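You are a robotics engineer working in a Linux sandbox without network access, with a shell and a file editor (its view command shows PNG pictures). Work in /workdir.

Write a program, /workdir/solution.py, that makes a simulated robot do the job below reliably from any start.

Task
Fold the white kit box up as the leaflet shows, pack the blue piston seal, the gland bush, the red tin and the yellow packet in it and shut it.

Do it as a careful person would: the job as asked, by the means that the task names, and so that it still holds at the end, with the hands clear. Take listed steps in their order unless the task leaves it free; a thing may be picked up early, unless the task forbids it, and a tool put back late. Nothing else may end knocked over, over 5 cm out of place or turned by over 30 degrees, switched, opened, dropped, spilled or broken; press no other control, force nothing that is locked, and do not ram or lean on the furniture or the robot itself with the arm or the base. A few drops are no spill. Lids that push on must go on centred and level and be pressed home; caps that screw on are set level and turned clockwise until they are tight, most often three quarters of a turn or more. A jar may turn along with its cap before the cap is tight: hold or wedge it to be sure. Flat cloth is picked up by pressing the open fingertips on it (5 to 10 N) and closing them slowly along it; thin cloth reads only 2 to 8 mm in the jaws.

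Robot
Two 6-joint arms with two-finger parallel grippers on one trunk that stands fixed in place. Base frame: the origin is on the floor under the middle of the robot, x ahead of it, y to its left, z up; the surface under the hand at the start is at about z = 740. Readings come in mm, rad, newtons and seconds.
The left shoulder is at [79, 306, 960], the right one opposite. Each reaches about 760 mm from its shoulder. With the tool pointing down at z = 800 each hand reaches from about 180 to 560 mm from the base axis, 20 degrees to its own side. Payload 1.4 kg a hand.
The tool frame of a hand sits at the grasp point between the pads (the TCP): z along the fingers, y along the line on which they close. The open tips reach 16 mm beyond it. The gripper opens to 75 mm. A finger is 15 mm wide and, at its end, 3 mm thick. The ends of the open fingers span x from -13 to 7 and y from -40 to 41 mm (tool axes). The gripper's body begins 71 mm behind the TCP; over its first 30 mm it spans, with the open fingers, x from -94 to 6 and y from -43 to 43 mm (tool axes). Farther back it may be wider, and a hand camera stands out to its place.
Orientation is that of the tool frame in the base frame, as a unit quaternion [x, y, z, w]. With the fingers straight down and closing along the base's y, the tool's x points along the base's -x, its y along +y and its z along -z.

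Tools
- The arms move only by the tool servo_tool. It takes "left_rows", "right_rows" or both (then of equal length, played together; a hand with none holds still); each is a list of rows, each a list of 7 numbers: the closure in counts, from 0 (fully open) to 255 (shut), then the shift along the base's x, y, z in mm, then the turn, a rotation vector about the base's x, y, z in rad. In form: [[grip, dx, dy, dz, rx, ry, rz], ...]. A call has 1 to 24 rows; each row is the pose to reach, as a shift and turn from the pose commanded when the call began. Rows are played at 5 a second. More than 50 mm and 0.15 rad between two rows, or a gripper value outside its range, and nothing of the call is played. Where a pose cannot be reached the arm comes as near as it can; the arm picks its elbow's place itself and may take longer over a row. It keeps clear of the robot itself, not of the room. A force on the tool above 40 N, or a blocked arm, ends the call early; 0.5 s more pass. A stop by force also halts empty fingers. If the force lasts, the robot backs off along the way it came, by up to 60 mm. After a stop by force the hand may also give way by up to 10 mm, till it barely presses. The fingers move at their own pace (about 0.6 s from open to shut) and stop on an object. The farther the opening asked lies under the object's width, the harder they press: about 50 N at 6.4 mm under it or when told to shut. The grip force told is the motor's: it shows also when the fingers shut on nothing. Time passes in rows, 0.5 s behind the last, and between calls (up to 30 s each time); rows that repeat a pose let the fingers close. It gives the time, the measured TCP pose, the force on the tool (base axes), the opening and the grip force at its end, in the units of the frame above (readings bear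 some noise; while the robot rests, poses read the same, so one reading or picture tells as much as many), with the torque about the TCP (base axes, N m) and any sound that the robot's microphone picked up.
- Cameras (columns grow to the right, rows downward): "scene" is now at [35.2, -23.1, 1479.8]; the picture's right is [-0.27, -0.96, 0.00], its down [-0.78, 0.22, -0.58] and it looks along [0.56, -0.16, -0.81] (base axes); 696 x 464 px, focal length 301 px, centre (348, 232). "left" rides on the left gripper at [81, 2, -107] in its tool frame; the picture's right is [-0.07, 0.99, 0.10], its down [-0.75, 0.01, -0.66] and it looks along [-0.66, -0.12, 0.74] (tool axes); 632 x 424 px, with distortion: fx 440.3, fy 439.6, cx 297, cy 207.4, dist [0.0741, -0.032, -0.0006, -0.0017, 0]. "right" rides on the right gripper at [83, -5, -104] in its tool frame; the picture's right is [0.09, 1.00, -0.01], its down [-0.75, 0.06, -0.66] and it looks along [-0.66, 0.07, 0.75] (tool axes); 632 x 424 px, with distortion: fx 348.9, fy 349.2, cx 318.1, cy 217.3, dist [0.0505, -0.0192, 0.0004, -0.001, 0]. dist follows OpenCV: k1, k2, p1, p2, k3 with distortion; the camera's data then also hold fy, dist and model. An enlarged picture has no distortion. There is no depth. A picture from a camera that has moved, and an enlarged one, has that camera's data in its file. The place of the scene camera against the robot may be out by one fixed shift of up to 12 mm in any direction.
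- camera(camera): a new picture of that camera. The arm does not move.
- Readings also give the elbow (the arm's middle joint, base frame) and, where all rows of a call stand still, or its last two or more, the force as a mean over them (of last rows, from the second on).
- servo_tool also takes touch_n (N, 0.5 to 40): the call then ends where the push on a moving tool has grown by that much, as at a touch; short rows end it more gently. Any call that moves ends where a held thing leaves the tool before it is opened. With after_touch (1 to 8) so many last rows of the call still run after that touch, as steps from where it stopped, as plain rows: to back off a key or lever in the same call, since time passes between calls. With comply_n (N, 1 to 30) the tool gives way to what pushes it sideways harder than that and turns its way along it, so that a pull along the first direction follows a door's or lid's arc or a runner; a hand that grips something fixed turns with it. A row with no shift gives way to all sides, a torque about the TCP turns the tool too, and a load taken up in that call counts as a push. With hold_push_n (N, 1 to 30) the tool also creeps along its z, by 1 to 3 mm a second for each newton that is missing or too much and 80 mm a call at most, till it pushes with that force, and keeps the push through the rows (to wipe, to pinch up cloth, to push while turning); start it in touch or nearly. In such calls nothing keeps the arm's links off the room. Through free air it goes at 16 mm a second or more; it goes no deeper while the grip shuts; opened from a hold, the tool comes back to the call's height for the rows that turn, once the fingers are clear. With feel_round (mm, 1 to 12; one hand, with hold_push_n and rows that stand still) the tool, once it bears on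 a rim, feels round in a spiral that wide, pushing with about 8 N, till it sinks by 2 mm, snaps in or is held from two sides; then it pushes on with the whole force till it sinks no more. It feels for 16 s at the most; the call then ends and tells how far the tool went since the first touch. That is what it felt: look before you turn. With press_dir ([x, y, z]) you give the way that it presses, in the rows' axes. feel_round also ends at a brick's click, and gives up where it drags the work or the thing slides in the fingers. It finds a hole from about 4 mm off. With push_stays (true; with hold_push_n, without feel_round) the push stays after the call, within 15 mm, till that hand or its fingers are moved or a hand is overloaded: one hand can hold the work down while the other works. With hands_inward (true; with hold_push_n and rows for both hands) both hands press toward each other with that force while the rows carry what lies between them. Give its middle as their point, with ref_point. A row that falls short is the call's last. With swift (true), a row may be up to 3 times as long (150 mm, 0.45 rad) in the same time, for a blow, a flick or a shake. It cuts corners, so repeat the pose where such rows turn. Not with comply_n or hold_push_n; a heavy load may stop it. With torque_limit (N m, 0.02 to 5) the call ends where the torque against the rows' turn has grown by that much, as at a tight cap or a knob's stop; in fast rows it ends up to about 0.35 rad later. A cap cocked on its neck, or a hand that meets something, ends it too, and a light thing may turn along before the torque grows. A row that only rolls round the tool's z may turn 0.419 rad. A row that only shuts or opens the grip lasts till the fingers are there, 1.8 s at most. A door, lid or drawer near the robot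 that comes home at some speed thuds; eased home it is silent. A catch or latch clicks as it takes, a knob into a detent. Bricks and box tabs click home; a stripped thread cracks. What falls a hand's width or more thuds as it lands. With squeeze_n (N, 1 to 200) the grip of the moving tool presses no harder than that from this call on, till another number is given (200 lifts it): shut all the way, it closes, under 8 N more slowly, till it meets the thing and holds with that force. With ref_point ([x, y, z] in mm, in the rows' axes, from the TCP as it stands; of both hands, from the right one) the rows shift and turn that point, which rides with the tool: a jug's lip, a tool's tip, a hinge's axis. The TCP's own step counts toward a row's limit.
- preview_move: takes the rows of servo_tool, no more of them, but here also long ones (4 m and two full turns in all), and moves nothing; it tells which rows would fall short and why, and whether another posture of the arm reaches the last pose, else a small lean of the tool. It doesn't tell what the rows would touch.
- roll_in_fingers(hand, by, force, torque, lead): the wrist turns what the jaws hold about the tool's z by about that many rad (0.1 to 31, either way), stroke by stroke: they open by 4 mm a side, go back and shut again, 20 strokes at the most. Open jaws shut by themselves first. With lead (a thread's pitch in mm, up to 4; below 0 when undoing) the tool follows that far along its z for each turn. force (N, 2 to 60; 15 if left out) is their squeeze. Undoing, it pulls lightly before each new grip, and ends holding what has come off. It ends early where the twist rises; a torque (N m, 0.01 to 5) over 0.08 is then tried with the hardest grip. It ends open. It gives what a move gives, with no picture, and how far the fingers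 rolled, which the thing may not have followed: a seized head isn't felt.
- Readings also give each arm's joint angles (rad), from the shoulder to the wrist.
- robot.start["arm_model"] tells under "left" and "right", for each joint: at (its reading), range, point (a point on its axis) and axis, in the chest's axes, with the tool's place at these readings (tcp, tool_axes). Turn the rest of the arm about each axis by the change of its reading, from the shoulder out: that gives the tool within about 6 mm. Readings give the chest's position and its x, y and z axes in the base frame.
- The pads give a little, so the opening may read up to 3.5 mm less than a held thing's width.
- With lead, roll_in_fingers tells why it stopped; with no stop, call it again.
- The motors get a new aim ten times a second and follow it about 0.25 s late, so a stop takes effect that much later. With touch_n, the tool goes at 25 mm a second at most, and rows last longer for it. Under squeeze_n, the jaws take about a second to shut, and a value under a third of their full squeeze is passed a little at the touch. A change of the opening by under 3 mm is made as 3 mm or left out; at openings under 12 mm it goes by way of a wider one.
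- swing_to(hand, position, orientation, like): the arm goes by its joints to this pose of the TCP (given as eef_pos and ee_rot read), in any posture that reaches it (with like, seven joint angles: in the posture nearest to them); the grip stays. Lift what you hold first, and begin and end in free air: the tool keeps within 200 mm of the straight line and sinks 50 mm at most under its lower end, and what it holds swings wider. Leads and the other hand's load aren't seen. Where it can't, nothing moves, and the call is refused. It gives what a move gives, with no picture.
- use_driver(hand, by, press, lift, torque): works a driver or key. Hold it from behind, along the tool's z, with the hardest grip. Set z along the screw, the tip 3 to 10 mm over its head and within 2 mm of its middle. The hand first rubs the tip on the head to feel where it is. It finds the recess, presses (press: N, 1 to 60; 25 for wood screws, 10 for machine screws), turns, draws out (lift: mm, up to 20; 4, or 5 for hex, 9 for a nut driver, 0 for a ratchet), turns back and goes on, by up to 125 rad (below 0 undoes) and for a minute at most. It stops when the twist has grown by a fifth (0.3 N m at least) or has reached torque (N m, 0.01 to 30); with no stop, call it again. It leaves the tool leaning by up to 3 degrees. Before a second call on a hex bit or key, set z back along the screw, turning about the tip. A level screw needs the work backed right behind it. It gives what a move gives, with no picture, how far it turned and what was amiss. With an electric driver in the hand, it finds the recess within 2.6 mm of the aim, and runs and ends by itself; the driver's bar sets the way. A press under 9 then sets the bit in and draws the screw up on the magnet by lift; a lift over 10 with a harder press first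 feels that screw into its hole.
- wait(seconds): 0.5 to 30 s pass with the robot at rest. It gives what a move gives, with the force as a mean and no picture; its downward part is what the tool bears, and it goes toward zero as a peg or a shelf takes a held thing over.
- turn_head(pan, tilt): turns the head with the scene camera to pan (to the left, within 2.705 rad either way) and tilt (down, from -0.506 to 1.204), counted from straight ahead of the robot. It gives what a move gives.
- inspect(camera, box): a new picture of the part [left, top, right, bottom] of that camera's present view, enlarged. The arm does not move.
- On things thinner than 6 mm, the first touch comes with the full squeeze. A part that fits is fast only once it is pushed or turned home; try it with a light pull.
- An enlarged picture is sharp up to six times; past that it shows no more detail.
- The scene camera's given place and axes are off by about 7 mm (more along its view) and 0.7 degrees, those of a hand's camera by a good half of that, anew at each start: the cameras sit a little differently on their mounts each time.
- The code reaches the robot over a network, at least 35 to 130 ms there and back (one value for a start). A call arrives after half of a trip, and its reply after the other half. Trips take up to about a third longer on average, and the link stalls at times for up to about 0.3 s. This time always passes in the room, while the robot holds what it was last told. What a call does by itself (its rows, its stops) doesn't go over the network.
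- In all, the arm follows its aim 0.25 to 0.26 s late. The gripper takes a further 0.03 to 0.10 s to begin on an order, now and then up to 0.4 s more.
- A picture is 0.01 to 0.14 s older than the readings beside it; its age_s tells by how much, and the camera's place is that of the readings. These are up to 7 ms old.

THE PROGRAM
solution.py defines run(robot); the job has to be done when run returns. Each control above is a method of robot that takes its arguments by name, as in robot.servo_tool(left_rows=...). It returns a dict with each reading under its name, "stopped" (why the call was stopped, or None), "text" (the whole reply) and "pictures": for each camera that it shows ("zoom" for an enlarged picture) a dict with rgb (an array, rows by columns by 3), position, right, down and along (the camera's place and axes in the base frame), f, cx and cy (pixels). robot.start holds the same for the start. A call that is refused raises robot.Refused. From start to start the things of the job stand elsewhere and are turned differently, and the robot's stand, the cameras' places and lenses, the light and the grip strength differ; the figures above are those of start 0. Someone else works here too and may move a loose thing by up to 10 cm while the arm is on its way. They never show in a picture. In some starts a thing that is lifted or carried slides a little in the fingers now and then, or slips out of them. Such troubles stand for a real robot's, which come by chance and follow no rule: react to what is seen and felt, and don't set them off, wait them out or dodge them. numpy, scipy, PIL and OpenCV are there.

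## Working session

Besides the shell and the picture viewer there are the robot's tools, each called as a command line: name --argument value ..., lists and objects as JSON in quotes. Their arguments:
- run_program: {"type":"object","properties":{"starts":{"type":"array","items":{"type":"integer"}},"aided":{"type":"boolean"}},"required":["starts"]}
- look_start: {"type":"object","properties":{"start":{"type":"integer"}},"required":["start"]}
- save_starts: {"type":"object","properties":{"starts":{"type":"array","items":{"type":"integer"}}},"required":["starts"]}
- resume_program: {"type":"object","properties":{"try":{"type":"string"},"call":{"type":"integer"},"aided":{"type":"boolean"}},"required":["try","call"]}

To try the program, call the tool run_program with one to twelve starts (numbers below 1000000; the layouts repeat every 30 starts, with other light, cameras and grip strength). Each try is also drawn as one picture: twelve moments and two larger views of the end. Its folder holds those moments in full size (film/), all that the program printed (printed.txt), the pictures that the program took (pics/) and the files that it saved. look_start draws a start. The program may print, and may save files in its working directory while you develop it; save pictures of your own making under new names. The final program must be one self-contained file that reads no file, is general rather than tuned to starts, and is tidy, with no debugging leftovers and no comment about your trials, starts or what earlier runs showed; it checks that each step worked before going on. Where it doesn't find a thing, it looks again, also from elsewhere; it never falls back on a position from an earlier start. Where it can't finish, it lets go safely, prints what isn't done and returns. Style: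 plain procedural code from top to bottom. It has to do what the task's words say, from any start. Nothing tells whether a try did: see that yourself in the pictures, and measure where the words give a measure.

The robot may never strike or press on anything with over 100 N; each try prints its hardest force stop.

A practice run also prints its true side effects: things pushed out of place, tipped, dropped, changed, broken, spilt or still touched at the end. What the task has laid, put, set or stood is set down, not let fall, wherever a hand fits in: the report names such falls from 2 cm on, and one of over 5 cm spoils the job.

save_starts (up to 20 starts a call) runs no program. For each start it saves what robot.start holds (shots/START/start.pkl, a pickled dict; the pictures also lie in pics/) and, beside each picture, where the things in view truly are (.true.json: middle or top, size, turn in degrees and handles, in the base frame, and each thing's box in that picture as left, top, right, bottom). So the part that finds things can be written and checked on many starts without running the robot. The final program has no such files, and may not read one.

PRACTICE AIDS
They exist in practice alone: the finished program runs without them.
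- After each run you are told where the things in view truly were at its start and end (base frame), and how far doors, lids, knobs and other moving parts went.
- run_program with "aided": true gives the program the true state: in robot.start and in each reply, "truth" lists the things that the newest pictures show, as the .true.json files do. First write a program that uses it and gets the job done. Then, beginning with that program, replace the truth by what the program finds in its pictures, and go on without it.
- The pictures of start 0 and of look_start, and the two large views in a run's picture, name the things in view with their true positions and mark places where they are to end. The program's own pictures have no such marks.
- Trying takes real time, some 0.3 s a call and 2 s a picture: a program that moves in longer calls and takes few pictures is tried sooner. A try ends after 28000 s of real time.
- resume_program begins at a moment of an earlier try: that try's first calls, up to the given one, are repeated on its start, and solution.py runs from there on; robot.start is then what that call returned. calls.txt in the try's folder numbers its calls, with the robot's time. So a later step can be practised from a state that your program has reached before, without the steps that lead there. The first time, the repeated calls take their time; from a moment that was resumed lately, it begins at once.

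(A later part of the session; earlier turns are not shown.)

```bash
cd /workdir && cat dev/parts/p1.py
```

```text
"""Fold the flat kit box, pack the four parts in it and shut it.

Lengths are in mm, forces in N and fold angles in degrees. A hand is named by
its side s: -1 is left, +1 is right. The box frame has its origin under the
middle of the floor panel, x to the right, y toward the lid and z up.
"""
import re
from types import SimpleNamespace

import cv2
import numpy as np
from scipy.ndimage import binary_fill_holes, distance_transform_edt, label, map_coordinates
from scipy.optimize import linear_sum_assignment
from scipy.spatial.transform import Rotation

S = SimpleNamespace()  # all that is known about the robot and the work
HAND = {-1: "left", 1: "right"}
Z = np.array([0, 0, 1.0])
rad, deg, norm = np.radians, np.degrees, np.linalg.norm


class Stuck(Exception):
    """A step could not be done."""


# ---------------------------------------------------------------- geometry


def sn(a):
    return np.sin(rad(a))


def cs(a):
    return np.cos(rad(a))


def wrap(a):
    return (a + 180) % 360 - 180


def unit(v):
    v = np.asarray(v, float)
    return v / (norm(v, axis=-1, keepdims=True) + 1e-12)


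def bearing_of(v):
    return deg(np.arctan2(v[1], v[0]))


def rot(v):
    """The rotation matrix of a rotation vector (rad)."""
    return cv2.Rodrigues(np.array(v, float))[0]


def rotvec(R):
    return Rotation.from_matrix(R).as_rotvec()


def spin(a):
    return rot([0, 0, rad(a)])


def axes(z, x):
    """Tool axes with z as given and x as near to the given way as can be."""
    z = unit(z)
    x = unit(np.array(x, float) - z * (z @ x))
    return np.c_[x, np.cross(z, x), z]


def about(point, turn):
    """The 4 x 4 motion that turns about a point (rotation vector in degrees)."""
    M = np.eye(4)
    M[:3, :3] = rot(rad(turn))
    M[:3, 3] = point - M[:3, :3] @ point
    return M


def apply(M, p):
    return np.asarray(p, float) @ M[:3, :3].T + M[:3, 3]


# ---------------------------------------------------------------- the box

CARD = 1.4  # half the card's thickness


def mirrored(half):
    return half + [(-x, y) for x, y in half[::-1]]


def make_panels():
    """name: (parent, point on the crease, crease axis, outline when flat)"""
    panels = {
        "floor": (None, None, None, mirrored([(86.5, -74), (86.5, 74)])),
        "front": ("floor", (0, -74), (-1, 0), mirrored([(87.4, -119), (87.4, -79), (86, -74)])),
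        "top": ("front", (0, -119), (-1, 0), mirrored([(83.1, -125.9), (83.1, -119)])),
        "inner": ("top", (0, -125.9), (-1, 0), mirrored(
            [(29.7, -167.5), (32, -170.5), (62.6, -170.5), (64.6, -167.5), (80.3, -167.5), (83.1, -125.9)])),
        "back": ("floor", (0, 74), (1, 0), mirrored([(86, 74), (86, 119.1)])),
        "lid": ("back", (0, 119.1), (1, 0), mirrored([(82.1, 119.1), (82.1, 256.4), (76.8, 257.6)])),
        "flap": ("lid", (0, 257.6), (1, 0), mirrored([(76.8, 257.6), (65.2, 293.1)])),
    }
    for s in (-1, 1):
        for name, parent, point, axis, outline in [
            ("side", "floor", (s * 86.5, 0), (0, -s), [(86.5, -70.8), (130.6, -70.8), (130.6, 70.8), (86.5, 70.8)]),
            ("front ear", ("side", s), (0, -70.8), (-1, 0),
             [(89.2, -70.8), (89.2, -128.3), (118.8, -128.3), (128.7, -108.3), (128.7, -70.8)]),
            ("back ear", ("side", s), (0, 70.8), (1, 0),
             [(128.7, 70.8), (128.7, 103), (118.8, 123), (89.2, 123), (89.2, 70.8)]),
            ("wing", "lid", (s * 82.1, 0), (0, -s),
             [(82.1, 125), (88.9, 126.8), (97.6, 132.6), (108.6, 146.8), (118.3, 165.5), (118.3, 235.7),
              (82.1, 249.6)]),
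        ]:
            panels[name, s] = (parent, point, axis, [(s * x, y) for x, y in outline][::s])
    return panels


PANELS = make_panels()
NAMES = list(PANELS)

# What is estimated from the pictures lies in one vector, S.x: the box's x, y and
# yaw, the table's height, how far the tray is rocked back, the fold angles, the
# error of the scene camera and, for each arm, the errors of its joints (0:6),
# of its stand (6:11) and of its camera's mount (11:17), and its sag (17:20).
TABLE, ROCK = 3, 4
FOLD = {name: 4 + i for i, name in enumerate(NAMES)}
SCENE = slice(19, 25)
ARM = {-1: slice(25, 45), 1: slice(45, 65)}
SPREAD = np.r_[0, 0, 0, 10, np.zeros(15), [9] * 3, [.7] * 3,
               ([2.5] * 6 + [8, 8, 3, .3, .3] + [4] * 3 + [.5] * 3 + [1] * 3) * 2]


def box_frame(x):
    M = np.eye(4)
    M[:3, :3] = spin(x[2])
    M[:3, 3] = x[0], x[1], x[TABLE]
    return M


def panel_frames(x):
    """For each panel, the motion from the flat blank to where it is."""
    F = [box_frame(x) @ about([0, 74, CARD], [-x[ROCK], 0, 0])]
    for name in NAMES[1:]:
        parent, point, axis, _ = PANELS[name]
        F.append(F[NAMES.index(parent)] @ about([*point, CARD], np.array([*axis, 0]) * x[FOLD[name]]))
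    return np.array(F)


def angle(name):
    return S.x[FOLD[name]]


def at(*p):
    """A point of the box frame in the base frame."""
    return apply(box_frame(S.x), p)


def along(*v):
    """A direction of the box frame in the base frame."""
    return spin(S.x[2]) @ np.array(v, float)


def tool(z, x=(0, -1, 0)):
    """Tool axes given in the box frame."""
    return spin(S.x[2]) @ axes(z, x)


# ---------------------------------------------------------------- the arms

JOINTS = [0, 1, 3, 4, 5, 6]
TIP = np.array([0, 0, 16.0])  # the fingertips in the tool frame
STIFFNESS = np.array([80, 80, 80, 10, 10, 10]) * 1e3  # of the joints, N mm / rad
MARGINS = rad([[3, 3, 22, 3, 3, 3], [-3] * 6])  # kept from the joints' limits
LAG = np.array([4, 13, 11, 7, 7, 8]) * 1e-3  # by how much friction keeps a joint back, rad


def arm_model(start, s):
    m, chest = start["arm_model"][HAND[s]], np.array(start["chest position"])
    return dict(at=np.array(m["at"])[JOINTS], range=np.array(m["range"])[JOINTS].T,
                point=np.array(m["point"])[JOINTS] + chest, axis=unit(np.array(m["axis"])[JOINTS]),
                tcp=m["tcp"] + chest, R=Rotation.from_matrix(np.array(m["tool_axes"]).T).as_matrix())


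def forward(s, q):
    """The TCP, the tool's axes and each joint's point and axis at these joint angles."""
    m, R, t, points, lines = S.model[s], np.eye(3), np.zeros(3), [], []
    for point, axis, a in zip(m["point"], m["axis"], q - m["at"]):
        points.append(R @ point + t)
        lines.append(R @ axis)
        R = R @ rot(axis * a)
        t = points[-1] - R @ point
    return R @ m["tcp"] + t, R @ m["R"], np.array(points), np.array(lines)


def inverse(s, p, R, q, limits=(-9, 9)):
    """Joint angles near q that bring the fingertips exactly, and the tool's axes nearly, to a pose of the TCP."""
    for k in range(60):
        p0, R0, points, lines = forward(s, q)
        weight = 200 if k < 8 else 25
        e = np.r_[p - p0 + (R - R0) @ TIP, weight * rotvec(R @ R0.T)]
        J = np.c_[np.cross(lines, p0 + R0 @ TIP - points), weight * lines]
        for _ in range(2):
            step = np.linalg.solve(J @ J.T + 25 * np.eye(6), J @ e)
            J[(q <= limits[0]) & (step < 0) | (q >= limits[1]) & (step > 0)] = 0
        if abs(e).max() < .02 or k > 8 and abs(step).max() < 1e-4:
            break
        q = np.clip(q + step * min(1, .3 / (abs(step).max() + 1e-9)), *limits)
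    return q, norm(e[:3]), deg(norm(e[3:]) / weight)


def stand(s, x):
    """Where the arm's stand truly is, as a motion from where it is said to be."""
    c = x[ARM[s]]
    M = about(S.model[s]["point"][0], [c[9], c[10], 0])
    M[:3, 3] += c[6:9]
    return M


def joint_errors(s, q, x):
    c = x[ARM[s]]
    p, R, points, lines = forward(s, q)
    lever = (np.cross(p + R @ [-40, 0, -130] - points, -Z) * lines).sum(1) / 300
    return rad(c[:6] + lever * c[[17, 17, 18, 19, 19, 19]])


def true_pose(s, q, x=None):
    """The fingertips, the tool's axes and the joints as they truly lie at these joint readings."""
    x = S.x if x is None else x
    M = stand(s, x)
    p, R, points, _ = forward(s, q + joint_errors(s, q, x))
    return apply(M, p + R @ TIP), M[:3, :3] @ R, apply(M, points)


def true_inverse(s, tip, R, q):
    """The joint readings for a true pose, and by how many degrees the tool has to lean away from it."""
    M, limits = np.linalg.inv(stand(s, S.x)), S.model[s]["range"] + MARGINS
    for _ in range(2):
        errors = joint_errors(s, q, S.x)
        q, miss, lean = inverse(s, apply(M, tip - R @ TIP), M[:3, :3] @ R, q + errors, limits + errors)
        q = q - errors
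    return q, lean if miss < 4 else 180


def read_pose(s):
    return np.array(S.reply[HAND[s] + "_eef_pos"]), Rotation.from_quat(S.reply[HAND[s] + "_ee_rot"]).as_matrix()


def read_joints(s):
    return inverse(s, *read_pose(s), np.array(S.reply[HAND[s] + "_joint angles"])[JOINTS])[0]


def gap(s):
    return S.reply[HAND[s] + "_finger_gap"]


def tip_now(s):
    return true_pose(s, read_joints(s))[0]


def aim(s):
    return true_pose(s, S.arm[s]["q"])[:2]


def tip_jacobian(s, q):
    p, R, points, lines = forward(s, q)
    return np.cross(lines, p + R @ TIP - points)


def stiffness(s):
    J = tip_jacobian(s, S.arm[s]["q"])
    return np.linalg.inv(J.T @ (J / STIFFNESS[:, None]))


def push_now(s):
    """The force with which the fingertips press, from how far they trail their command."""
    return S.arm[s]["push"] + stiffness(s) @ (aim(s)[0] - tip_now(s))


def call(name, **arguments):
    reply = getattr(S.robot, name)(**arguments)
    if "left_eef_pos" in reply:
        S.reply = reply
        S.clicks += sum(line.count("click") for line in reply["text"].split("\n") if "heard" in line)
    return reply


def plan(paths, speed, ramp):
    """Each arm's state at every row along paths of (tip, tool axes[, opening[, push]])."""
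    here = {s: (*aim(s), S.arm[s]["gap"], S.arm[s]["push"]) for s in paths}
    state, rows = S.arm, []
    for k in range(max(map(len, paths.values()))):
        there, n = {}, 1
        for s, path in paths.items():
            tip, R, opening, push = (*path[min(k, len(path) - 1)], None, None)[:4]
            a = here[s]
            b = there[s] = tip, R, a[2] if opening is None else opening, 0 * Z if push is None else push
            n = max(n, norm(b[0] - a[0]) / speed, norm(rotvec(R @ a[1].T)) / .13, norm(b[3] - a[3]) / ramp)
        for u in np.linspace(0, 1, int(np.ceil(n - .01)) + 1)[1:]:
            state = dict(state)
            for s, old in state.items():
                q, opening, push = old["q"], old["gap"], old["push"]
                if s in paths:
                    a, b = here[s], there[s]
                    tip, opening, push = (a[j] + (b[j] - a[j]) * u for j in (0, 2, 3))
                    q, lean = true_inverse(s, tip, rot(u * rotvec(b[1] @ a[1].T)) @ a[1], q)
                    if lean > 30:
                        raise Stuck(f"the {HAND[s]} hand cannot reach {tip.round()}")
                lag = np.clip(old["lag"] + 2 * (q - old["q"]), -LAG, LAG)
                low, high = S.model[s]["range"]
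                command = np.clip(q + lag + tip_jacobian(s, q) @ push / STIFFNESS, low + .04, high - .04)
                state[s] = dict(q=q, lag=lag, gap=opening, push=push, command=forward(s, command)[:2])
            rows.append(state)
        here = there
    return rows


def move(paths, speed=40, ramp=3, **options):
    """Play the hands' paths together; speed is in mm a row and ramp in N a row."""
    states, hands, i, stops = plan(paths, speed, ramp), list(paths), 0, 0
    while i < len(states):
        rows, index = {s: [] for s in hands}, []
        last = {s: S.arm[s]["command"] for s in hands}
        for j in range(i, len(states)):
            step = {s: (states[j][s]["command"][0] - last[s][0], rotvec(states[j][s]["command"][1] @ last[s][1].T))
                    for s in hands}
            n = int(max(max(norm(d) / 48, norm(w) / .135) for d, w in step.values())) + 1
            if index and (len(index) + n > 24 or max(norm(r[-1][4:]) for r in rows.values()) > 1.4):
                break
            for s in hands:
                p, R = S.arm[s]["command"]
                for u in np.linspace(0, 1, n + 1)[1:]:
                    rows[s].append([round(255 * (1 - states[j][s]["gap"] / 75))] + np.r_[
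                        last[s][0] + u * step[s][0] - p, rotvec(rot(u * step[s][1]) @ last[s][1] @ R.T)].tolist())
                last[s] = states[j][s]["command"]
            index += [j] * n
        reply = call("servo_tool", **{HAND[s] + "_rows": r for s, r in rows.items()}, **options)
        row = re.search(r"row (\d+)", reply["stopped"] or "")
        j = index[min(len(index), int(row.group(1))) - 1] if row else index[-1]
        S.arm, i = {s: dict(a) for s, a in states[j].items()}, j + 1
        if reply["stopped"]:
            for s in HAND:
                S.arm[s]["command"] = read_pose(s)
            stops += 1
            if "left the tool" not in reply["stopped"] or stops > 3:
                raise Stuck(reply["stopped"])
            hands, i = list(HAND), j
        elif max(map(float, re.findall(r"short by ([\d.]+) mm", reply["text"])), default=0) > 8:
            raise Stuck("a hand fell short of its aim")


def go(s, *path, **options):
    move({s: path}, **options)


def rise(s, height=75, opening=None):
    """Waypoints that take the push off and lift the hand."""
    tip, R = aim(s)
    return [(tip, R, opening), (np.r_[tip[:2], max(tip[2], S.x[TABLE] + height)], R)]
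```

```bash
cd /workdir && cat dev/parts/p2.py dev/parts/p3.py
```

```text
# ---------------------------------------------------------------- seeing the box


def make_edges():
    """Points along all panel borders: panel, x, y, direction (2), and the crease's index in S.x (0: a cut edge)."""
    rows, labels = [], np.full((480, 280), -1, np.int16)
    for i, (name, (_, _, _, outline)) in enumerate(PANELS.items()):
        corners = np.array(outline, float)
        cv2.fillPoly(labels, [np.round(corners + [140, 180]).astype(np.int32)], i)
        for a, b in zip(corners, np.roll(corners, -1, 0)):
            crease = 0
            for other, (parent, point, axis, _) in PANELS.items():
                if parent and name in (other, parent) and abs((np.array([a, b]) - point) @ axis[::-1]).max() < .1:
                    crease = FOLD[other]
            n = int(norm(b - a) / 4)
            rows += [(i, *(a + (b - a) * (k + .5) / n), *unit(b - a), crease) for k in range(n)]
    return np.array(rows), labels


EDGES, LABELS = make_edges()


def edge_points(x, eye):
    """Where the borders of the faces turned to the eye lie, their directions, and the way out of each face."""
    F = panel_frames(x)[EDGES[:, 0].astype(int)]
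    P = np.einsum("nij,nj->ni", F[:, :3, :2], EDGES[:, 1:3]) + CARD * F[:, :3, 2] + F[:, :3, 3]
    D = np.einsum("nij,nj->ni", F[:, :3, :2], EDGES[:, 3:5])
    out = np.cross(D, F[:, :3, 2])
    face = np.sign(((eye - P) * F[:, :3, 2]).sum(1))[:, None]
    fold = np.clip(x[EDGES[:, 5].astype(int)] * (EDGES[:, 5] > 0) / 90, 0, 1)[:, None]
    return P + CARD * (face * F[:, :3, 2] - np.where(face > 0, 1, -.3) * fold * out), D, out


def arm_balls(s, own_camera=False):
    """Balls (x, y, z, radius) that cover an arm."""
    tip, R, joints = true_pose(s, read_joints(s))
    balls = [(-44, 0, -120, 62), (-44, 0, -170, 50), (-44, 0, -215, 52), (-44, 0, -255, 62)]
    if not own_camera:
        balls += [(95, 0, -143, 34), (55, 0, -146, 18), (25, 0, -146, 18)]
    for x, y, z, r in [(0, 2, -4, 9), (-4, 3, -15, 13), (-12, 4, -30, 21), (-8, 8, -50, 20), (-38, 8, -52, 24),
                       (-12, 12, -76, 26), (-62, 12, -80, 32)]:
        balls += [(x, k * (y + gap(s) / 2), z, r) for k in (-1, 1)]
    balls = np.array(balls, float)
    balls[:, :3] = tip + balls[:, :3] @ R.T
    links = np.vstack([np.linspace(joints[1], joints[2], 8), np.linspace(joints[2], joints[3], 8)])
    return np.vstack([balls, np.c_[links, [66] * 16]])


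def hidden(view, eye, P):
    """Which points an arm or the trunk hides from the eye."""
    rays, centres = unit(P - eye), view["balls"][:, :3] - eye
    depth = rays @ centres.T
    near = (centres ** 2).sum(1) - depth ** 2 < view["balls"][:, 3] ** 2
    behind = (near & (depth > 0) & (depth < norm(P - eye, axis=1)[:, None])).any(1)
    return behind | (view["side"] == 0) & (eye[0] + rays[:, 0] / rays[:, 2] * (880 - eye[2]) < 165)


def picture_axes(picture):
    return Rotation.from_matrix(np.c_[picture["right"], picture["down"], picture["along"]]).as_matrix()


def camera_pose(view, x, wobble=None):
    """The true place and axes of the camera that took a view; its wobble is what is off in this view alone."""
    s, wobble = view["side"], view.get("wobble", np.zeros(6)) if wobble is None else wobble
    if s:
        (tip, R, _), c = true_pose(s, view["q"], x), x[ARM[s]]
        eye, R = tip + R @ (S.mount[s][0] - TIP + c[11:14]), R @ rot(rad(c[14:17])) @ S.mount[s][1]
    else:
        eye, R = view["position"] + x[SCENE][:3], rot(rad(x[SCENE][3:])) @ view["axes"]
    return eye + wobble[:3], rot(rad(wobble[3:])) @ R


def project(view, eye, R, P):
    """The pixels of points; what lies behind or far beside the camera lands outside the picture."""
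    D = (P - eye) @ R
    depth = np.maximum(D[..., 2], 1)
    x, y = D[..., 0] / depth, D[..., 1] / depth
    if "dist" in view:
        k1, k2, p1, p2 = view["dist"][:4]
        r = np.minimum(x * x + y * y, 2)
        k = 1 + k1 * r + k2 * r * r
        x, y = x * k + 2 * p1 * x * y + p2 * (r + 2 * x * x), y * k + p1 * (r + 2 * y * y) + 2 * p2 * x * y
    return np.stack([view["cx"] + view["f"] * x, view["cy"] + view.get("fy", view["f"]) * y], -1)


def in_picture(view, u, margin=5):
    return ((u > margin) & (u < np.array(view["rgb"].shape[1::-1]) - 1 - margin)).all(-1)


def take(s, points=None):
    """A view from a hand's camera or, for s = 0, from the scene camera, enlarged round the points if given."""
    name = HAND.get(s, "scene")
    if points is None:
        view = dict(call("camera", camera=name)["pictures"][name])
    else:
        u = project(S.overview, *camera_pose(S.overview, S.x), points)
        size = np.array(S.overview["rgb"].shape[1::-1])
        half = size * np.clip(((np.ptp(u, axis=0) + 16) / size).max(), 1 / 6, .9) / 2
        middle = np.clip((u.min(0) + u.max(0)) / 2, half, size - half)
        view = dict(call("inspect", camera=name, box=np.r_[middle - half, middle + half].tolist())["pictures"]["zoom"])
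    view.update(side=s, axes=picture_axes(view), balls=np.vstack([arm_balls(k, k == s) for k in HAND]))
    if s:
        R = view["axes"] @ S.mount[s][1].T
        view["q"] = inverse(s, view["position"] - R @ S.mount[s][0], R, read_joints(s))[0]
        view["load"] = norm(S.arm[s]["push"])
    return view


def channels(view):
    """How white and how warm each pixel is: shaded card can be as dark as the table, but not as coloured."""
    if "channels" not in view:
        rgb = cv2.GaussianBlur(view["rgb"].astype(np.float32), (0, 0), .9)
        view["channels"] = np.dstack([np.log(.7 * rgb.min(2) + .3 * rgb.mean(2) + 25),
                                      1.5 * np.log((rgb[..., 0] + 25) / (rgb[..., 2] + 25))])
    return view["channels"]


def edge_maps(view, slack):
    """For eight directions, how clearly an edge passes within slack pixels of each pixel (0 to 1)."""
    slack = max(1, int(round(slack)))
    if ("maps", slack) not in view:
        smooth = cv2.GaussianBlur(channels(view), (0, 0), 1)
        gx, gy = cv2.Sobel(smooth, -1, 1, 0) / 8, cv2.Sobel(smooth, -1, 0, 1) / 8
        grain, maps = 1.5 * np.median(np.hypot(gx, gy)[::4, ::4], (0, 1)), []
        for a in np.arange(8, dtype=np.float32) * 22.5:
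            g = abs(gx * cs(a) + gy * sn(a)) - 1.2 * abs(gy * cs(a) - gx * sn(a)) - grain
            g = np.maximum(np.maximum(g[..., 0], g[..., 1]), 0)
            g = cv2.dilate(cv2.blur(g / (g + .008), (3, 3)), np.ones((2 * (slack // 2) + 1,) * 2))
            maps.append(cv2.GaussianBlur(g, (0, 0), slack / 2))
        view["maps", slack] = np.array(maps)
    return view["maps", slack]


def visible_edges(view, x, eye, R):
    """The edge points that the view should show: indices, points, image normals, and whether the cut face shows."""
    P, D, out = edge_points(x, eye)
    u = project(view, eye, R, P)
    crease = EDGES[:, 5].astype(int)
    k = np.flatnonzero(in_picture(view, u) & ((P - eye) @ R[:, 2] > 40) & ((crease == 0) | (x[crease] > 25)))
    k = k[~hidden(view, eye, P[k])]
    for i, M in enumerate(np.linalg.inv(panel_frames(x))):
        a, b = apply(M, eye) - CARD * Z, apply(M, P[k]) - CARD * Z
        hit = a[:2] + (b[:, :2] - a[:2]) * (a[2] / (a[2] - b[:, 2] + 1e-9))[:, None]
        col, row = np.clip(hit + [140.5, 180.5], 0, [279, 479]).astype(int).T
        k = k[(LABELS[row, col] != i) | (b[:, 2] * np.sign(a[2]) > -.5)]
    t = unit(project(view, eye, R, P[k] + D[k]) - u[k])
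    n = np.c_[t[:, 1], -t[:, 0]]
    n *= np.where(((project(view, eye, R, P[k] + out[k]) - u[k]) * n).sum(1) < 0, -1, 1)[:, None]
    return k, P[k], n, (crease[k] == 0) & ((unit(eye - P[k]) * out[k]).sum(1) > .15)


def pixels_per_mm(view):
    return view["f"] / norm(view["position"] - at(0, 30, 20))


def support(view, x, slack, motions=None, panels=None):
    """How well a view's edges bear out the state x (slack in mm), for each rigid motion of the box."""
    eye, R = camera_pose(view, x)
    k, P, n, _ = visible_edges(view, x, eye, R)
    weight = np.where(EDGES[k, 5] > 0, .5, 1)
    if panels is not None:
        keep = np.isin(EDGES[k, 0], panels)
        crowding = np.exp((unit(P[keep] - eye) @ unit(P - eye).T - 1) * ((P - eye) ** 2).sum(1) / 2.5 ** 2).sum(1)
        P, n, weight = P[keep], n[keep], 1 / crowding
    maps = edge_maps(view, slack * pixels_per_mm(view))
    way = np.round(np.arctan2(n[:, 1], n[:, 0]) / np.pi * 8).astype(int) % 8
    P = P[None] if motions is None else P @ motions[:, :3, :3].transpose(0, 2, 1) + motions[:, None, :3, 3]
    u = project(view, eye, R, P)
    inside = in_picture(view, u, 1)
    u = np.where(inside[..., None], u + .5, 0).astype(int)
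    return ((maps[way, u[..., 1], u[..., 0]] - .25) * inside) @ weight


def measure_edges(view, x, eye, R, reach):
    """Find the picture's edge near each visible edge point: indices, pixels, normals, found."""
    k, P, n, cut = visible_edges(view, x, eye, R)
    u, steps = project(view, eye, R, P), np.arange(-reach - 1.5, reach + 1.6, .5)
    U = u[:, None, None] + steps[:, None, None] * n[:, None, None] \
        + np.array([-3, -1, 1, 3])[:, None] * (n @ [[0, 1], [-1, 0]])[:, None, None]
    white, warm = (map_coordinates(channels(view)[..., i], [U[..., 1], U[..., 0]], order=1, mode="nearest") for i in (0, 1))
    v = np.exp(white).mean(2)
    drop = (v[:, :-2] - v[:, 2:]) / v.max(1, keepdims=True, initial=1)
    flat = (P[:, 2] < x[TABLE] + 4) & (EDGES[k, 5] == 0)
    warming = (warm[:, 2:] - warm[:, :-2]).mean(2) * .7 * ~flat[:, None]
    drop = np.where((cut | flat)[:, None], drop + warming, np.hypot(drop, warming))
    rows = np.arange(len(k))
    j = (drop * (1 - .5 * (steps[1:-1] / (reach + 1)) ** 2))[:, 1:-1].argmax(1) + 1
    a, b, c = drop[rows, j - 1], drop[rows, j], drop[rows, j + 1]
    offset = steps[j + 1] + .5 * np.clip(.5 * (a - c) / (a - 2 * b + c - 1e-9), -1, 1)
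    return k, u + offset[:, None] * n, n, (b > .012) & (b >= a) & (b >= c)


def refine(views, x, cov, reaches=(4, 3, 2, 1.2, 1.2), start=None, play=.5):
    """Fit the state to the views' edges (reaches in mm). Gives the state, its covariance and the share that fits."""
    n, prior = len(x), np.r_[x, np.zeros(6 * len(views))]
    wobble = [(play + .15 * v["load"] if v["side"] else .05) * np.array([1, 1, 1, .3, .3, .3]) for v in views]
    P = np.diag(np.r_[np.zeros(n), np.concatenate(wobble) ** 2])
    P[:n, :n] = cov
    y = np.concatenate([x if start is None else start] + [v.get("wobble", np.zeros(6)) for v in views])
    loose = [i for i in range(SCENE.start) if cov[i, i] > 0]
    for reach in reaches:
        H, g, shown, fitting = np.zeros_like(P), np.zeros(len(y)), np.zeros(len(NAMES)), np.zeros(len(NAMES))
        for i, view in enumerate(views):
            own = slice(n + 6 * i, n + 6 * i + 6)
            view["wobble"] = y[own]
            eye, R = camera_pose(view, y)
            pixels = max(2, reach * pixels_per_mm(view))
            k, seen, normal, found = measure_edges(view, y, eye, R, pixels)
            points = edge_points(y, eye)[0][k]
            miss = ((seen - project(view, eye, R, points)) * normal).sum(1)
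            J = np.zeros((len(k), len(y)))
            for j in loose + list(np.r_[ARM.get(view["side"], SCENE), own]):
                z = y + .01 * (np.arange(len(y)) == j)
                if j in loose:
                    u = project(view, eye, R, edge_points(z, eye)[0][k])
                else:
                    u = project(view, *camera_pose(view, z, z[own]), points)
                J[:, j] = (miss - ((seen - u) * normal).sum(1)) / .01
            weight = found * (abs(J).max(1, initial=0) < 200) * np.where(EDGES[k, 5] > 0, .1, .5) \
                / (1 + (miss / (.3 * pixels)) ** 2)
            H += J.T @ (J * weight[:, None])
            g += J.T @ (weight * (miss + J @ (y - prior)))
            panel, cut = EDGES[k, 0].astype(int), EDGES[k, 5] == 0
            shown += np.bincount(panel, cut, len(NAMES))
            fitting += np.bincount(panel, cut & found & (abs(miss) < .7 * pixels), len(NAMES))
        after = np.linalg.solve(np.eye(len(y)) + P @ H, P)
        y = prior + after @ g
    return y[:n], (after + after.T)[:n, :n] / 2, fitting.sum() / (shown.sum() + 10)


def loosen(spreads):
    """The covariance with the given entries of the state set free again."""
    cov = S.cov.copy()
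    for i, spread in spreads.items():
        cov[i], cov[:, i] = 0, 0
        cov[i, i] = spread ** 2
    return cov


def seek_pose(views, x, shift, turn, step):
    """The state with the box moved to where the views show it, at most shift mm and turn degrees away."""
    shifts = np.arange(-shift, shift + .1, step)
    shifts = np.stack(np.meshgrid(shifts, shifts), -1).reshape(-1, 2)
    motions = np.tile(np.eye(4), (len(shifts), 1, 1))
    motions[:, :2, 3] = shifts
    best = -np.inf, x
    for a in np.arange(-turn, turn + .1, step / 2):
        y = x.copy()
        y[2] += a
        score = sum(support(view, y, step, motions) for view in views)
        y[:2] += shifts[score.argmax()]
        best = max(best, (score.max(), y), key=lambda b: b[0])
    return best[1]


def seek_angle(views, x, name, low, high):
    """The state with one fold at the angle that the views show. The floor's is that of a box lying on its lid."""
    family = [name]
    for other, panel in PANELS.items():
        family += [other] * (panel[0] in family)
    tried = np.tile(x, (int((high - low) / (1 if name in ("floor", "back", "lid") else 2.5)) + 1, 1))
    tried[:, [ROCK, FOLD["back"]] if name == "floor" else [FOLD[name]]] = np.linspace([low], [high], len(tried))
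    scores = [sum(support(view, y, 2, panels=[NAMES.index(k) for k in family])[0] for view in views) for y in tried]
    return tried[np.argmax(scores - .3 * np.linspace(-1, 1, len(tried)) ** 2)]


GRID = 4  # mm a pixel in the plan of the table
PLAN = np.stack(np.meshgrid(np.arange(100, 900, GRID), np.arange(-680, 680, GRID), indexing="ij"), -1)


def plan_view(view, xy, height):
    """The view's colours at the given places on a level plane, and where it shows that plane."""
    eye, R = camera_pose(view, S.x)
    P = np.concatenate([xy, np.full(xy.shape[:2] + (1,), S.x[TABLE] + height)], -1)
    u = project(view, eye, R, P).astype(np.float32)
    shows = in_picture(view, u, 1) & ((P - eye) @ R[:, 2] > 30)
    shows[shows] = ~hidden(view, eye, P[shows])
    return cv2.remap(view["rgb"].astype(np.float32), u[..., 0], u[..., 1], cv2.INTER_LINEAR), shows


def find_blank(view):
    """The state with the flat blank where its outline shows best, anywhere on the table."""
    rgb, shows = plan_view(view, PLAN, 2)
    white = cv2.GaussianBlur(np.log(rgb.min(2) + 25), (0, 0), 1.6)
    g = np.stack(np.gradient(white), -1)
    g = (g / (norm(g, axis=2, keepdims=True) + .01) * shows[..., None]).astype(np.float32)
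    g, cut = np.pad(g, ((40, 40), (0, 0), (0, 0))), EDGES[EDGES[:, 5] == 0]
    best = -np.inf, None
    for yaw in range(-180, 180, 3):
        R, pattern = spin(yaw)[:2, :2], np.zeros((129, 129, 2), np.float32)
        pattern[tuple(np.round((cut[:, 1:3] - [0, 60]) @ R.T / GRID + 64).astype(int).T)] = \
            (cut[:, [4, 3]] * [-1, 1]) @ R.T
        score = cv2.matchTemplate(g, pattern, cv2.TM_CCORR)
        i, j = np.unravel_index(score.argmax(), score.shape)
        best = max(best, (score.max(), [*(PLAN[i + 24, j + 64] - R @ [0, 60]), yaw]), key=lambda b: b[0])
    return np.r_[best[1], S.x[3:]]


# ---------------------------------------------------------------- getting to know the robot and the table


def upright(heading, lean=0):
    """Tool axes pointing down, leaning toward the heading, with the camera looking that way."""
    return spin(heading) @ axes([sn(lean), 0, -cs(lean)], [-1, 0, 0])


def above(x, y, height):
    return np.array([x, y, S.x[TABLE] + height])


def clear_view(*hands):
    """Take the hands out to the sides."""
    move({s: rise(s, 170) + [(above(220, -s * 520, 220), upright(-s * 30))] for s in hands})


def stand_back(s):
    """Take a hand out of the other one's way."""
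    if -s * aim(s)[0][1] < 260:
        go(s, *rise(s, 90))
        travel(s, above(330, -s * 330, 120), upright(0))


def steady(view):
    """Take a hand's view of the box into the estimate, first seeking how the camera is truly turned."""
    s, (eye, _) = view["side"], camera_pose(view, S.x)
    wide = 9 if S.cov[ARM[s], ARM[s]][5, 5] > 3 else 3
    turns = np.stack(np.meshgrid(*[np.linspace(-wide, wide, 15)] * 3), -1).reshape(-1, 3)
    motions = np.array([about(eye, turn) for turn in turns])
    best = motions[support(view, S.x, wide * 1.2, motions).argmax()]
    P = visible_edges(view, S.x, *camera_pose(view, S.x))[1][::6]
    if len(P) < 8:
        return False
    seen, x = project(view, *camera_pose(view, S.x), apply(best, P)), S.x
    for _ in range(3):
        u = project(view, *camera_pose(view, x), P)
        J = np.array([(project(view, *camera_pose(view, x + d), P) - u).ravel() / .01 for d in .01 * np.eye(len(x))])
        x = S.x + S.cov @ J @ np.linalg.solve(J.T @ S.cov @ J + 400 * np.eye(u.size), (seen - u).ravel() + (x - S.x) @ J)
    x, cov, share = refine([view], S.x, S.cov, (14, 10, 7, 4, 2, 1.2, 1.2), x)
    if share > .55:
        S.x, S.cov = x, cov
    return share > .55


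def see_blank():
    """Find the flat blank anywhere on the table."""
    for _ in range(3):
        S.overview = take(0)
        x, _, _ = refine([S.overview], find_blank(S.overview), loosen({0: 20, 1: 20, 2: 5}), (10, 7, 5))
        view = take(0, edge_points(x, S.overview["position"])[0])
        x, cov, share = refine([view], np.r_[x[:3], S.x[3:]], loosen({0: 20, 1: 20, 2: 5}), start=x)
        if share > .6:
            S.x, S.cov = x, cov
            return
        clear_view(-1, 1)
    raise Stuck("the flat box is not to be seen")


def survey():
    """Find the blank, and learn roughly from it how the arms and the cameras are off."""
    clear_view(-1, 1)
    call("turn_head", pan=0, tilt=1.05)
    see_blank()
    map_table(S.overview)
    S.place = choose_place()
    S.lid_place = np.array([352, S.place[1] / 2, -90])
    find_parts(PARTS)
    for x, y, height, lean in [(250, 380, 200, 10), (370, 330, 170, 0), (290, 190, 130, 0)]:
        paths = {}
        for s in HAND:
            d = at(0, 40, 0) - above(x, -s * y, 0)
            paths[s] = [(above(x, -s * y, height), upright(np.clip(bearing_of(d), -75, 75), lean))]
        move(paths)
        for s in HAND:
            if not steady(take(s)):
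                see_blank()



def calibrate():
    """Look at the blank from the postures of the work to come, to learn exactly where the fingertips are."""
    park(-1, 1)
    for x, y, height, inward, ahead, camera in [(125, -90, 60, 10, 0, 125), (125, -110, 50, 22, 12, 90), (75, -40, 45, 31, 12, 25),
                                                (120, 150, 70, 55, 5, 0), (110, 170, 50, 30, 20, 0), (130, -20, 70, 0, 0, 0)]:
        move({s: [(at(s * x, y, height), tool([-s * sn(inward), sn(ahead), -cs(inward)], [s * sn(camera), -cs(camera), 0]), 75)]
              for s in HAND})
        for s in HAND:
            if not steady(take(s)):
                see_blank()


def look(*changed, hands=()):
    """See how the box lies now. For each fold that may have moved much, changed holds (name, lowest, highest)."""
    spread = np.r_[6, 6, 3, np.zeros(len(S.x) - 3)]
    for shift, turn, step in [(24, 12, 4), (128, 32, 8), (128, 32, 8)]:
        x = S.x.copy()
        for name, low, high in changed:
            x[FOLD[name]], spread[FOLD[name]] = (low + high) / 2, min(5, (high - low) / 8)
        P = edge_points(x, S.overview["position"])[0][(EDGES[:, 2] < 150) | (x[FOLD["back"]] > 10)]
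        views = [take(0, np.vstack([P + d * (shift + 5) for d in np.vstack([np.eye(3), -np.eye(3)])]))]
        views += [take(s) for s in hands]
        x = seek_pose(views, x, shift, turn, step)
        for reaches in [(6, 4, 3), (2.5, 2, 2)]:
            for fold in changed:
                x = seek_angle(views, x, *fold)
            x, _, share = refine(views, x, np.diag(spread ** 2), reaches, play=2)
        if share > .5:
            S.x = x
            return
        if shift > 12:
            let_go()
            clear_view(-1, 1)
    raise Stuck("the box is not to be seen")
```

```bash
cd /workdir && cat dev/parts/p4.py
```

```text
# ---------------------------------------------------------------- seeing the table and the parts

# How each part looks, and how that varies: its hue, its colour's strength, how much darker it is
# in the middle, its width and how much of its bounding box it fills.
PARTS = {
    "yellow packet": ([48, .75, .21, 49, .93], [6, .3, .1, 5, .04]),
    "blue piston seal": ([-146, .7, .25, 47, .81], [8, .25, .35, 5, .025]),
    "red tin": ([5, 1.05, .09, 45, .81], [7, .3, .07, 5, .025]),
    "gland bush": ([28, .65, .62, 42, .8], [6, .25, .25, 4, .025]),
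}


def disc(radius):
    return cv2.getStructuringElement(cv2.MORPH_ELLIPSE, (2 * int(radius) + 1,) * 2)


def morph(mask, operation, radius):
    return cv2.morphologyEx(mask.astype(np.uint8), operation, disc(radius)) > 0


def cells(xy):
    """The indices of places in the plan."""
    k = np.clip(np.round((np.asarray(xy)[..., :2] - PLAN[0, 0]) / GRID), 0, np.array(PLAN.shape[:2]) - 1).astype(int)
    return k[..., 0], k[..., 1]


def covered(outlines):
    mask = np.zeros(PLAN.shape[:2], np.uint8)
    for outline in outlines:
        cv2.fillPoly(mask, [np.stack(cells(outline)[::-1], -1).astype(np.int32)], 1)
    return mask > 0


def outlines(x):
    return [apply(F, np.pad(panel[3], ((0, 0), (0, 1)))) for F, panel in zip(panel_frames(x), PANELS.values())]


def depth(mask):
    """How far each cell of the plan lies inside the mask; below zero outside it."""
    return GRID * (distance_transform_edt(mask) - distance_transform_edt(~mask))


def map_table(view):
    """Find the bare table top: the smooth patch of one colour round the blank."""
    rgb, shows = plan_view(view, PLAN, 0)
    light = np.log(cv2.GaussianBlur(rgb, (0, 0), 1) + 25)
    blank = covered(outlines(S.x))
    beside = shows & (abs(depth(blank) + 40) < 20)
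    change = light - np.median(light[beside], 0)
    slope = np.hypot(*np.gradient(light, axis=(0, 1))).max(2)
    bare = morph((slope < .008 + 2 * np.median(slope[beside])) & (abs(change).max(2) < .7), cv2.MORPH_OPEN, 4)
    labels = label(bare)[0]
    top = blank.copy()
    for k in np.unique(labels[bare & beside]):
        tint = np.median(change[(labels == k) & beside], 0)
        top |= (labels == k) & (np.ptp(tint) + abs(tint).max() / 3 < (.3 if (labels == k).sum() > 1500 else .08))
    hull = covered([cv2.convexHull(PLAN[top].astype(np.float32))[:, 0]])
    S.top = depth(binary_fill_holes(morph(top, cv2.MORPH_CLOSE, 14)) | hull & ~shows) + 8


def see_parts(view, middle=(440, 0), half=(330, 600)):
    """The loose parts that a view shows near a place: name: (x, y, heading of the long side, width)."""
    step = 1.25 if view["side"] else 2
    xy = np.stack(np.meshgrid(*[np.arange(m - h, m + h, step) for m, h in zip(middle, half)], indexing="ij"), -1)
    rgb, shows = plan_view(view, xy, 9)
    light = np.log(cv2.GaussianBlur(rgb, (0, 0), 1) + 12)
    r, g, b = np.moveaxis(light, 2, 0)
    bare = shows & (S.top[cells(xy)] > 15) & (depth(covered(outlines(S.x)))[cells(xy)] < -20)
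    if bare.sum() < 300:
        bare = shows & (r - b >= np.median((r - b)[shows])) if shows.any() else ~shows
    table, square = np.median(light[bare], 0), np.ones((int(76 / step),) * 2)
    ground = (np.ptp(light - table, axis=2) < .25) & (r > table[0] - .7) | (b > table[2] + .1)
    warm = np.max([k * (w - np.maximum(cv2.morphologyEx(w, cv2.MORPH_OPEN, square), table[0] - level))
                   for k, w, level in [(1.5, r - g, table[1]), (1, r - b, table[2])]], 0)
    eye, places, doubts = camera_pose(view, S.x)[0], [], []
    for colour in (warm, np.minimum(b - r, table[0] - r + .1)):
        seeds = cv2.GaussianBlur(np.clip(colour, 0, .6), (0, 0), 14 / step)
        for seed in np.argwhere((seeds > .06) & (seeds == cv2.dilate(seeds, disc(20 / step)))):
            away = norm(xy - xy[tuple(seed)], axis=2)
            strength = np.percentile(colour[away < 26], 80)
            mask = (colour > .42 * strength) & (away < 52)
            labels = label(morph(mask, cv2.MORPH_OPEN, 1))[0]
            mask = np.isin(labels, labels[away < 20]) & (labels > 0)
            if mask.sum() * step ** 2 < 350 or ground[abs(away - 52) < 6].mean() < .3:
                continue
            hull = cv2.convexHull(xy[mask].astype(np.float32))
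            centre, size, turn = cv2.minAreaRect(hull)
            if any(norm(place[:2] - centre) < 25 for place in places):
                continue
            sides = size - abs((centre - eye[:2]) @ spin(turn)[:2, :2]) * 14 / (eye[2] - S.x[TABLE])
            R, G, B = rgb[mask].mean(0)
            radius = norm(xy - centre, axis=2)
            looks = np.array([deg(np.arctan2(1.73 * (G - B), 2 * R - G - B)), strength,
                              np.percentile(r[radius < 20], 85) - np.percentile(r[radius < 9], 35),
                              min(size), cv2.contourArea(hull) / np.prod(size)])
            places.append(np.array([*centre, turn + 90 * sides.argmax(), *looks]))
            odd = np.clip(-S.top[cells(centre)] / 40, 0, 1.5) + 1 - shows[mask].mean()
            doubts.append([norm((looks - usual) / spread) + odd for usual, spread in PARTS.values()])
    doubts = np.vstack([*doubts, np.full((4, 4), 4.5)])
    return {list(PARTS)[k]: np.r_[places[i], doubts[i, k]] for i, k in zip(*linear_sum_assignment(doubts)) if i < len(places)}


def find_parts(names):
    """Look for parts on the table: from the head, then with the hands out of the way, then from the hands."""
    missing = set(names)
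    for k, spot in enumerate([None, None, (75, 270, 100), (-20, 290, -110), (30, 300, 30), (-30, 330, -30), None]):
        if spot:
            for s in HAND:
                travel(s, above(*shoulder(s), 170) + spin(-s * spot[0])[:, 0] * spot[1], upright(-s * spot[2], -20))
        elif k:
            clear_view(-1, 1)
        for s in HAND if spot else [0]:
            for name, place in see_parts(take(s)).items():
                if name in missing and all(norm(place[:2] - S.parts[n][:2]) > 30 for n in set(names) - missing):
                    S.parts[name] = place
                    missing.remove(name)
        if not missing:
            return
    raise Stuck(f"the {' and the '.join(missing)} cannot be found")


# ---------------------------------------------------------------- moving the parts

CORNERS = np.array([(x, k * y, z) for k in (-1, 1)  # of the gripper's body and its camera, from the fingertips
                    for x, y, z in [(-94, 60, -80), (6, 60, -80), (115, 22, -121), (115, 22, -166), (7, 42, 0)]], float)


def shoulder(s):
    return S.model[s]["point"][0][:2]


def trunk_room(s, tip, R):
    """By how much a hand clears the robot's trunk and its shoulder."""
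    P = tip + CORNERS @ R.T
    return min(np.hypot(np.maximum(P[:, 0] - 145, 0), np.maximum(P[:, 2] - 870, 0)).min(),
               norm(P[:, :2] - shoulder(s), axis=1).min() - 90) - 28


def posture(s, tip, R):
    """Joint angles for a pose with the tool downward, and by how many degrees they miss its axes."""
    bearing = bearing_of(tip[:2] - 200 * R[:2, 2] - shoulder(s))
    roll = wrap(bearing - bearing_of(-R[:, 0]))
    return true_inverse(s, tip, R, rad([s * bearing, 25, 100, 55, 90, s * np.clip(roll, -110, 110)]))


def travel(s, tip, R, opening=None, speed=45):
    """Swing a hand round its shoulder to a pose, keeping its height."""
    path, start, (goal, lean) = [], aim(s)[0], posture(s, tip, R)
    if lean > 30:
        raise Stuck(f"the {HAND[s]} hand cannot reach {tip.round()}")
    for u, q in zip(np.linspace(0, 1, 5)[1:], np.linspace(S.arm[s]["q"], goal, 5)[1:]):
        p, Q, _ = true_pose(s, q)
        p[2] = start[2] + (tip[2] - start[2]) * u
        while trunk_room(s, p, Q) < 0 and u < 1:
            p[0] += 10
        path.append((p, Q, opening))
    go(s, *path, speed=speed)


def settle(s):
    """Make up for what friction has left between the fingertips and their aim."""
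    tip, R = aim(s)
    for _ in range(2):
        if norm(tip - tip_now(s)) > 2.5:
            go(s, (aim(s)[0] + np.clip(.8 * (tip - tip_now(s)), -6, 6), R))


def approach(s, name, place, leans=(15, 0, 28, -15, -27, 40, -36), across=None, limit=np.inf):
    """The tool axes with which a part is best taken or put at a place, across a given heading if any."""
    tip, options = above(*place[:2], 5), []
    others = np.array([p[:2] for k, p in S.parts.items() if k != name]).reshape(-1, 2)
    free = np.minimum(S.top, -depth(covered(outlines(S.x)))) if angle("back") else S.top
    bearing = bearing_of(place[:2] - shoulder(s))
    for rank, lean in enumerate(leans):
        for turn in range(0, 360, 15):
            heading = turn + (bearing if across is None else across)
            R = upright(heading, lean)
            cost = 15 * rank + abs(wrap(heading - bearing)) / 4
            cost += 0 if across is None else [0, 50, 150, 400, 300, 200, 120][min(turn % 180, -turn % 180) // 15]
            cost += np.clip(15 - free[cells(tip + CORNERS[::5] @ R.T)], 0, 60).sum() * (cs(heading) > -.2)
            cost += 4 * sum(np.maximum(45 - norm(others - (tip + k * R[:, 1])[:2], axis=1), 0).sum() for k in (-42, 42))
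            options.append((cost, R))
    for cost, R in sorted(options, key=lambda option: option[0]):
        if cost < limit and all(trunk_room(s, p, R) > 0 and posture(s, p, R)[1] < 2 for p in (tip, tip + 35 * Z)):
            return R


def long_side(name):
    return S.parts[name][2] if name == "yellow packet" else None


def look_closely(s, name):
    """Hover near a part till the hand's camera shows it where it was expected."""
    for _ in range(3):
        place = S.parts[name]
        way = place[:2] - shoulder(s)
        short = max(0, norm(way) - 440)
        spot = place[:2] - short * unit(way)
        R = approach(s, name, spot, (0, -15, -27, -36), None if short else long_side(name))
        if R is None:
            break
        R = upright(bearing_of(way)) if short else R
        tip = above(*spot, 70 + .2 * short)
        go(s, *rise(s, 70))
        travel(s, tip + R[:, 0] * np.clip(trunk_room(s, tip, R), 0, 30), R, 75)
        S.parts[name] = see_parts(take(s), place[:2], (140, 140)).get(name, place)
        if S.parts[name] is place:
            break
        if norm(S.parts[name][:2] - place[:2]) < 20:
            return
    raise Stuck(f"the {name} is not where it was seen")


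def check_grip(s, name):
    if not 24 < gap(s) < 68:
        raise Stuck(f"the {name} is not in the jaws")


def pick(s, name, R):
    tip = above(*S.parts[name][:2], 8)
    travel(s, tip + 45 * Z, R, 75)
    go(s, (tip + 20 * Z, R), speed=12)
    settle(s)
    go(s, (aim(s)[0] - 20 * Z, R), speed=10)
    go(s, *[(aim(s)[0] + z * Z, R, 0) for z in (0, 0, 0, 0, 0, 0, 2, 4, 5, 6)], squeeze_n=9)
    check_grip(s, name)
    S.held[s] = name


def put(s, name, tip, R, height):
    """Carry a part at a height to its place, set it down and let go."""
    go(s, *rise(s, height), speed=20)
    travel(s, above(*tip[:2], height), R, speed=30)
    check_grip(s, name)
    go(s, (tip + 24 * Z, R), speed=15)
    settle(s)
    go(s, (aim(s)[0] - 24 * Z, R), (aim(s)[0] - 24 * Z, R, 0, -2.5 * Z), speed=8)
    check_grip(s, name)
    go(s, *[(*aim(s), min(75, gap(s) + 14))] * 3, squeeze_n=200)
    del S.held[s]
    go(s, *rise(s, 75), speed=20)
    S.parts[name] = np.array([*tip[:2], bearing_of(R[:, 0])])


def hand_for(name):
    return -1 if S.parts[name][1] > 0 else 1


def draw_near(s, name):
    """Hook the shut fingers over a part that the jaws cannot reach, and draw it toward the shoulder."""
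    way = np.r_[S.parts[name][:2] - shoulder(s), 0]
    far, way = min(norm(way) + 38, 728), unit(way)
    tip, R = above(*shoulder(s), 11) + far * way, upright(bearing_of(way), 55) @ spin(s * 57)
    travel(s, tip - 40 * way + 45 * Z, R, 0)
    go(s, (tip + 18 * Z, R), speed=10)
    settle(s)
    go(s, *[(aim(s)[0] - back * way + up * Z, R) for back, up in [(0, -18), (60, -18), (45, 20)]], speed=8)
    S.parts[name][:2] -= 45 * way[:2]


def set_aside(name, needed):
    """Move a part to a bare spot within easy reach, outside the room that the box needs."""
    s = hand_for(name)
    look_closely(s, name)
    for _ in range(3):
        if approach(s, name, S.parts[name]) is None and norm(S.parts[name][:2] - shoulder(s)) > 600:
            draw_near(s, name)
            look_closely(s, name)
    way = PLAN - shoulder(s)
    lack = [45 - S.top, depth(needed) + 45, abs(norm(way, axis=2) - 335) - 85, 270 - PLAN[..., 0],
            (10 - S.top[cells(PLAN + 100 * unit(way))]) / 10, 120 + s * PLAN[..., 1]]
    lack += [95 - norm(PLAN - p[:2], axis=2) for k, p in S.parts.items() if k != name]
    cost = 20 * np.maximum(lack, 0).sum(0) + norm(PLAN - S.parts[name][:2], axis=2) + norm(PLAN - [360, -s * 330], axis=2)
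    spot = PLAN.reshape(-1, 2)[cost.argmin()]
    R = approach(s, name, S.parts[name], across=long_side(name))
    Q = None if R is None else approach(s, name, spot, [deg(np.arcsin(-R[2, 0]))])
    if Q is None:
        raise Stuck(f"the {name} is out of reach")
    pick(s, name, R)
    put(s, name, above(*spot, 8), Q, 42)


# ---------------------------------------------------------------- bringing the blank in front of the robot


def placed(pose, points):
    """Points of the box frame on the table, with the box at a pose (x, y, yaw)."""
    return np.array(points, float)[..., :2] @ spin(pose[2])[:2, :2].T + pose[:2]


def choose_place():
    """The pose nearest to the middle between the arms at which the blank lies clear on the table."""
    poses = np.stack(np.meshgrid([420, 430, 440, 452], np.arange(-130, 70, 10), np.arange(-102, -77, 3)), -1)
    lid, front = EDGES[EDGES[:, 2] > 0, 1:3], [(-48, -180), (48, -170)]
    return min(poses.reshape(-1, 3).astype(float), key=lambda pose: (((pose - [430, 0, -90]) / [12, 22, 3]) ** 2).sum()
               + 2 * max(0, 22 - S.top[cells(placed(pose, lid))].min()) + max(0, 12 - S.top[cells(placed(pose, front))].min()))


def swung(pose, pivot, turn):
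    """The poses of the blank as it turns about a point of its middle line."""
    return np.array([np.r_[placed(np.r_[placed(pose, (0, pivot)), yaw], (0, -pivot)), yaw]
                     for yaw in pose[2] + np.linspace(0, turn, 7)])


def route(goal):
    """The strokes that bring the blank to the goal: its poses in each, and the point of its edge that is pushed."""
    pose, turn, strokes = S.x[:3], wrap(goal[2] - S.x[2]), []
    shifts = np.stack(np.meshgrid(*[np.arange(-240, 241, 20)] * 2, [0]), -1).reshape(-1, 1, 3)
    count = int(abs(turn) / 48) + (abs(turn) > 3.5)
    for _ in range(count):
        options = []
        for x, y, pivot in [(129, -90, 176), (118, 210, -60)]:
            edge, poses = (x * np.sign(turn * y), y), swung(pose, pivot, turn / count)
            border = np.vstack([placed(p, EDGES[::9, 1:3]) for p in poses[::2]]) + shifts[..., :2]
            tips = np.array([placed(p, (1.15 * edge[0], y)) for p in poses]) + shifts[..., :2]
            stretch = np.min([abs(norm(tips - shoulder(s), axis=2) - 400).max(1) for s in HAND], 0)
            lack = [(8 - S.top[cells(border)].min(1)) / 2, 30 - S.top[cells(tips)].min(1), stretch - 150,
                    255 - tips[..., 0].min(1)]
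            cost = 24 * np.maximum(lack, 0).sum(0) + (150 * shifts.any(2) + norm(shifts, axis=2)
                                                      + norm((poses[-1] + shifts - goal)[..., :2], axis=2))[:, 0]
            options.append((cost.min(), poses + shifts[cost.argmin()], edge))
        _, poses, edge = min(options, key=lambda option: option[0])
        strokes += [(np.linspace(pose, poses[0], 7), None)] * bool(norm(poses[0] - pose) > 1) + [(poses, edge)]
        pose = poses[-1]
    return strokes + [(np.linspace(pose, [*goal[:2], pose[2]], 7), None)] * bool(norm(pose[:2] - goal[:2]) > 12)


def slide(poses, edge):
    """Make a stroke with shut fingertips: along the table against the blank's edge, or pressed on its floor."""
    if edge:
        spots = [placed(pose, (edge[0] + np.sign(edge[0]) * out, edge[1])) for pose, out in zip(poses[[0, *range(7)]], [26] + [4] * 7)]
    else:
        spots = [placed(poses[0] + u * (poses[-1] - poses[0]), (0, 25)) for u in np.linspace(0, 1.12, 7)]
    tips, force, path = np.array([above(*spot, 1 if edge else 4) for spot in spots]), 3.5 if edge else 12, []
    s = min(HAND, key=lambda k: abs(norm(spots - shoulder(k), axis=1) - 400).max())
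    for tip, way in zip(tips, unit(np.gradient(tips, axis=0))):
        reach = tip[:2] - shoulder(s)
        lean = np.interp(norm(reach), [240, 400, 470, 660], [-27, 0, 0, 40])
        while trunk_room(s, tip, upright(bearing_of(reach), lean)) < 0 and lean > -36:
            lean -= 3
        path.append((tip, upright(bearing_of(reach), lean), 0, force * (.6 * way - Z)))
    (first, R), (last, Q) = path[0][:2], path[-1][:2]
    stand_back(-s)
    go(s, *rise(s, 70))
    travel(s, first + 60 * Z, R, 0)
    go(s, (first + 12 * Z, R), (first, R), (first, R, 0, -force * Z), *path, path[-1], (last, Q, 0, -force * Z),
       (last, Q), (last - 6 * way + 20 * Z, Q), speed=11)
    S.x[:3] = poses[-1]
    stand_back(s)


def work_room(pose, front=-190):
    return covered([placed(pose, mirrored([(150, front), (178, front + 70), (178, 230), (90, 300)]))])


def advance_blank(strokes):
    """Clear the way for these strokes and the room for folding, then make the first stroke."""
    swept = [placed(pose, panel[3]) for poses, _ in strokes for pose in poses for panel in PANELS.values()]
    swept += [placed(poses[0], edge * np.array([[1, .8], [1.3, .8], [1.3, 1.2], [1, 1.2]])) for poses, edge in strokes if edge]
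    needed = work_room(S.place) | work_room(S.lid_place, -90) | covered(swept)
    for name in sorted(PARTS, key=lambda name: -abs(S.parts[name][1])):
        if depth(needed)[cells(S.parts[name])] > -30:
            stand_back(-hand_for(name))
            set_aside(name, needed)
    if strokes:
        slide(*strokes[0])
        see_blank()
```

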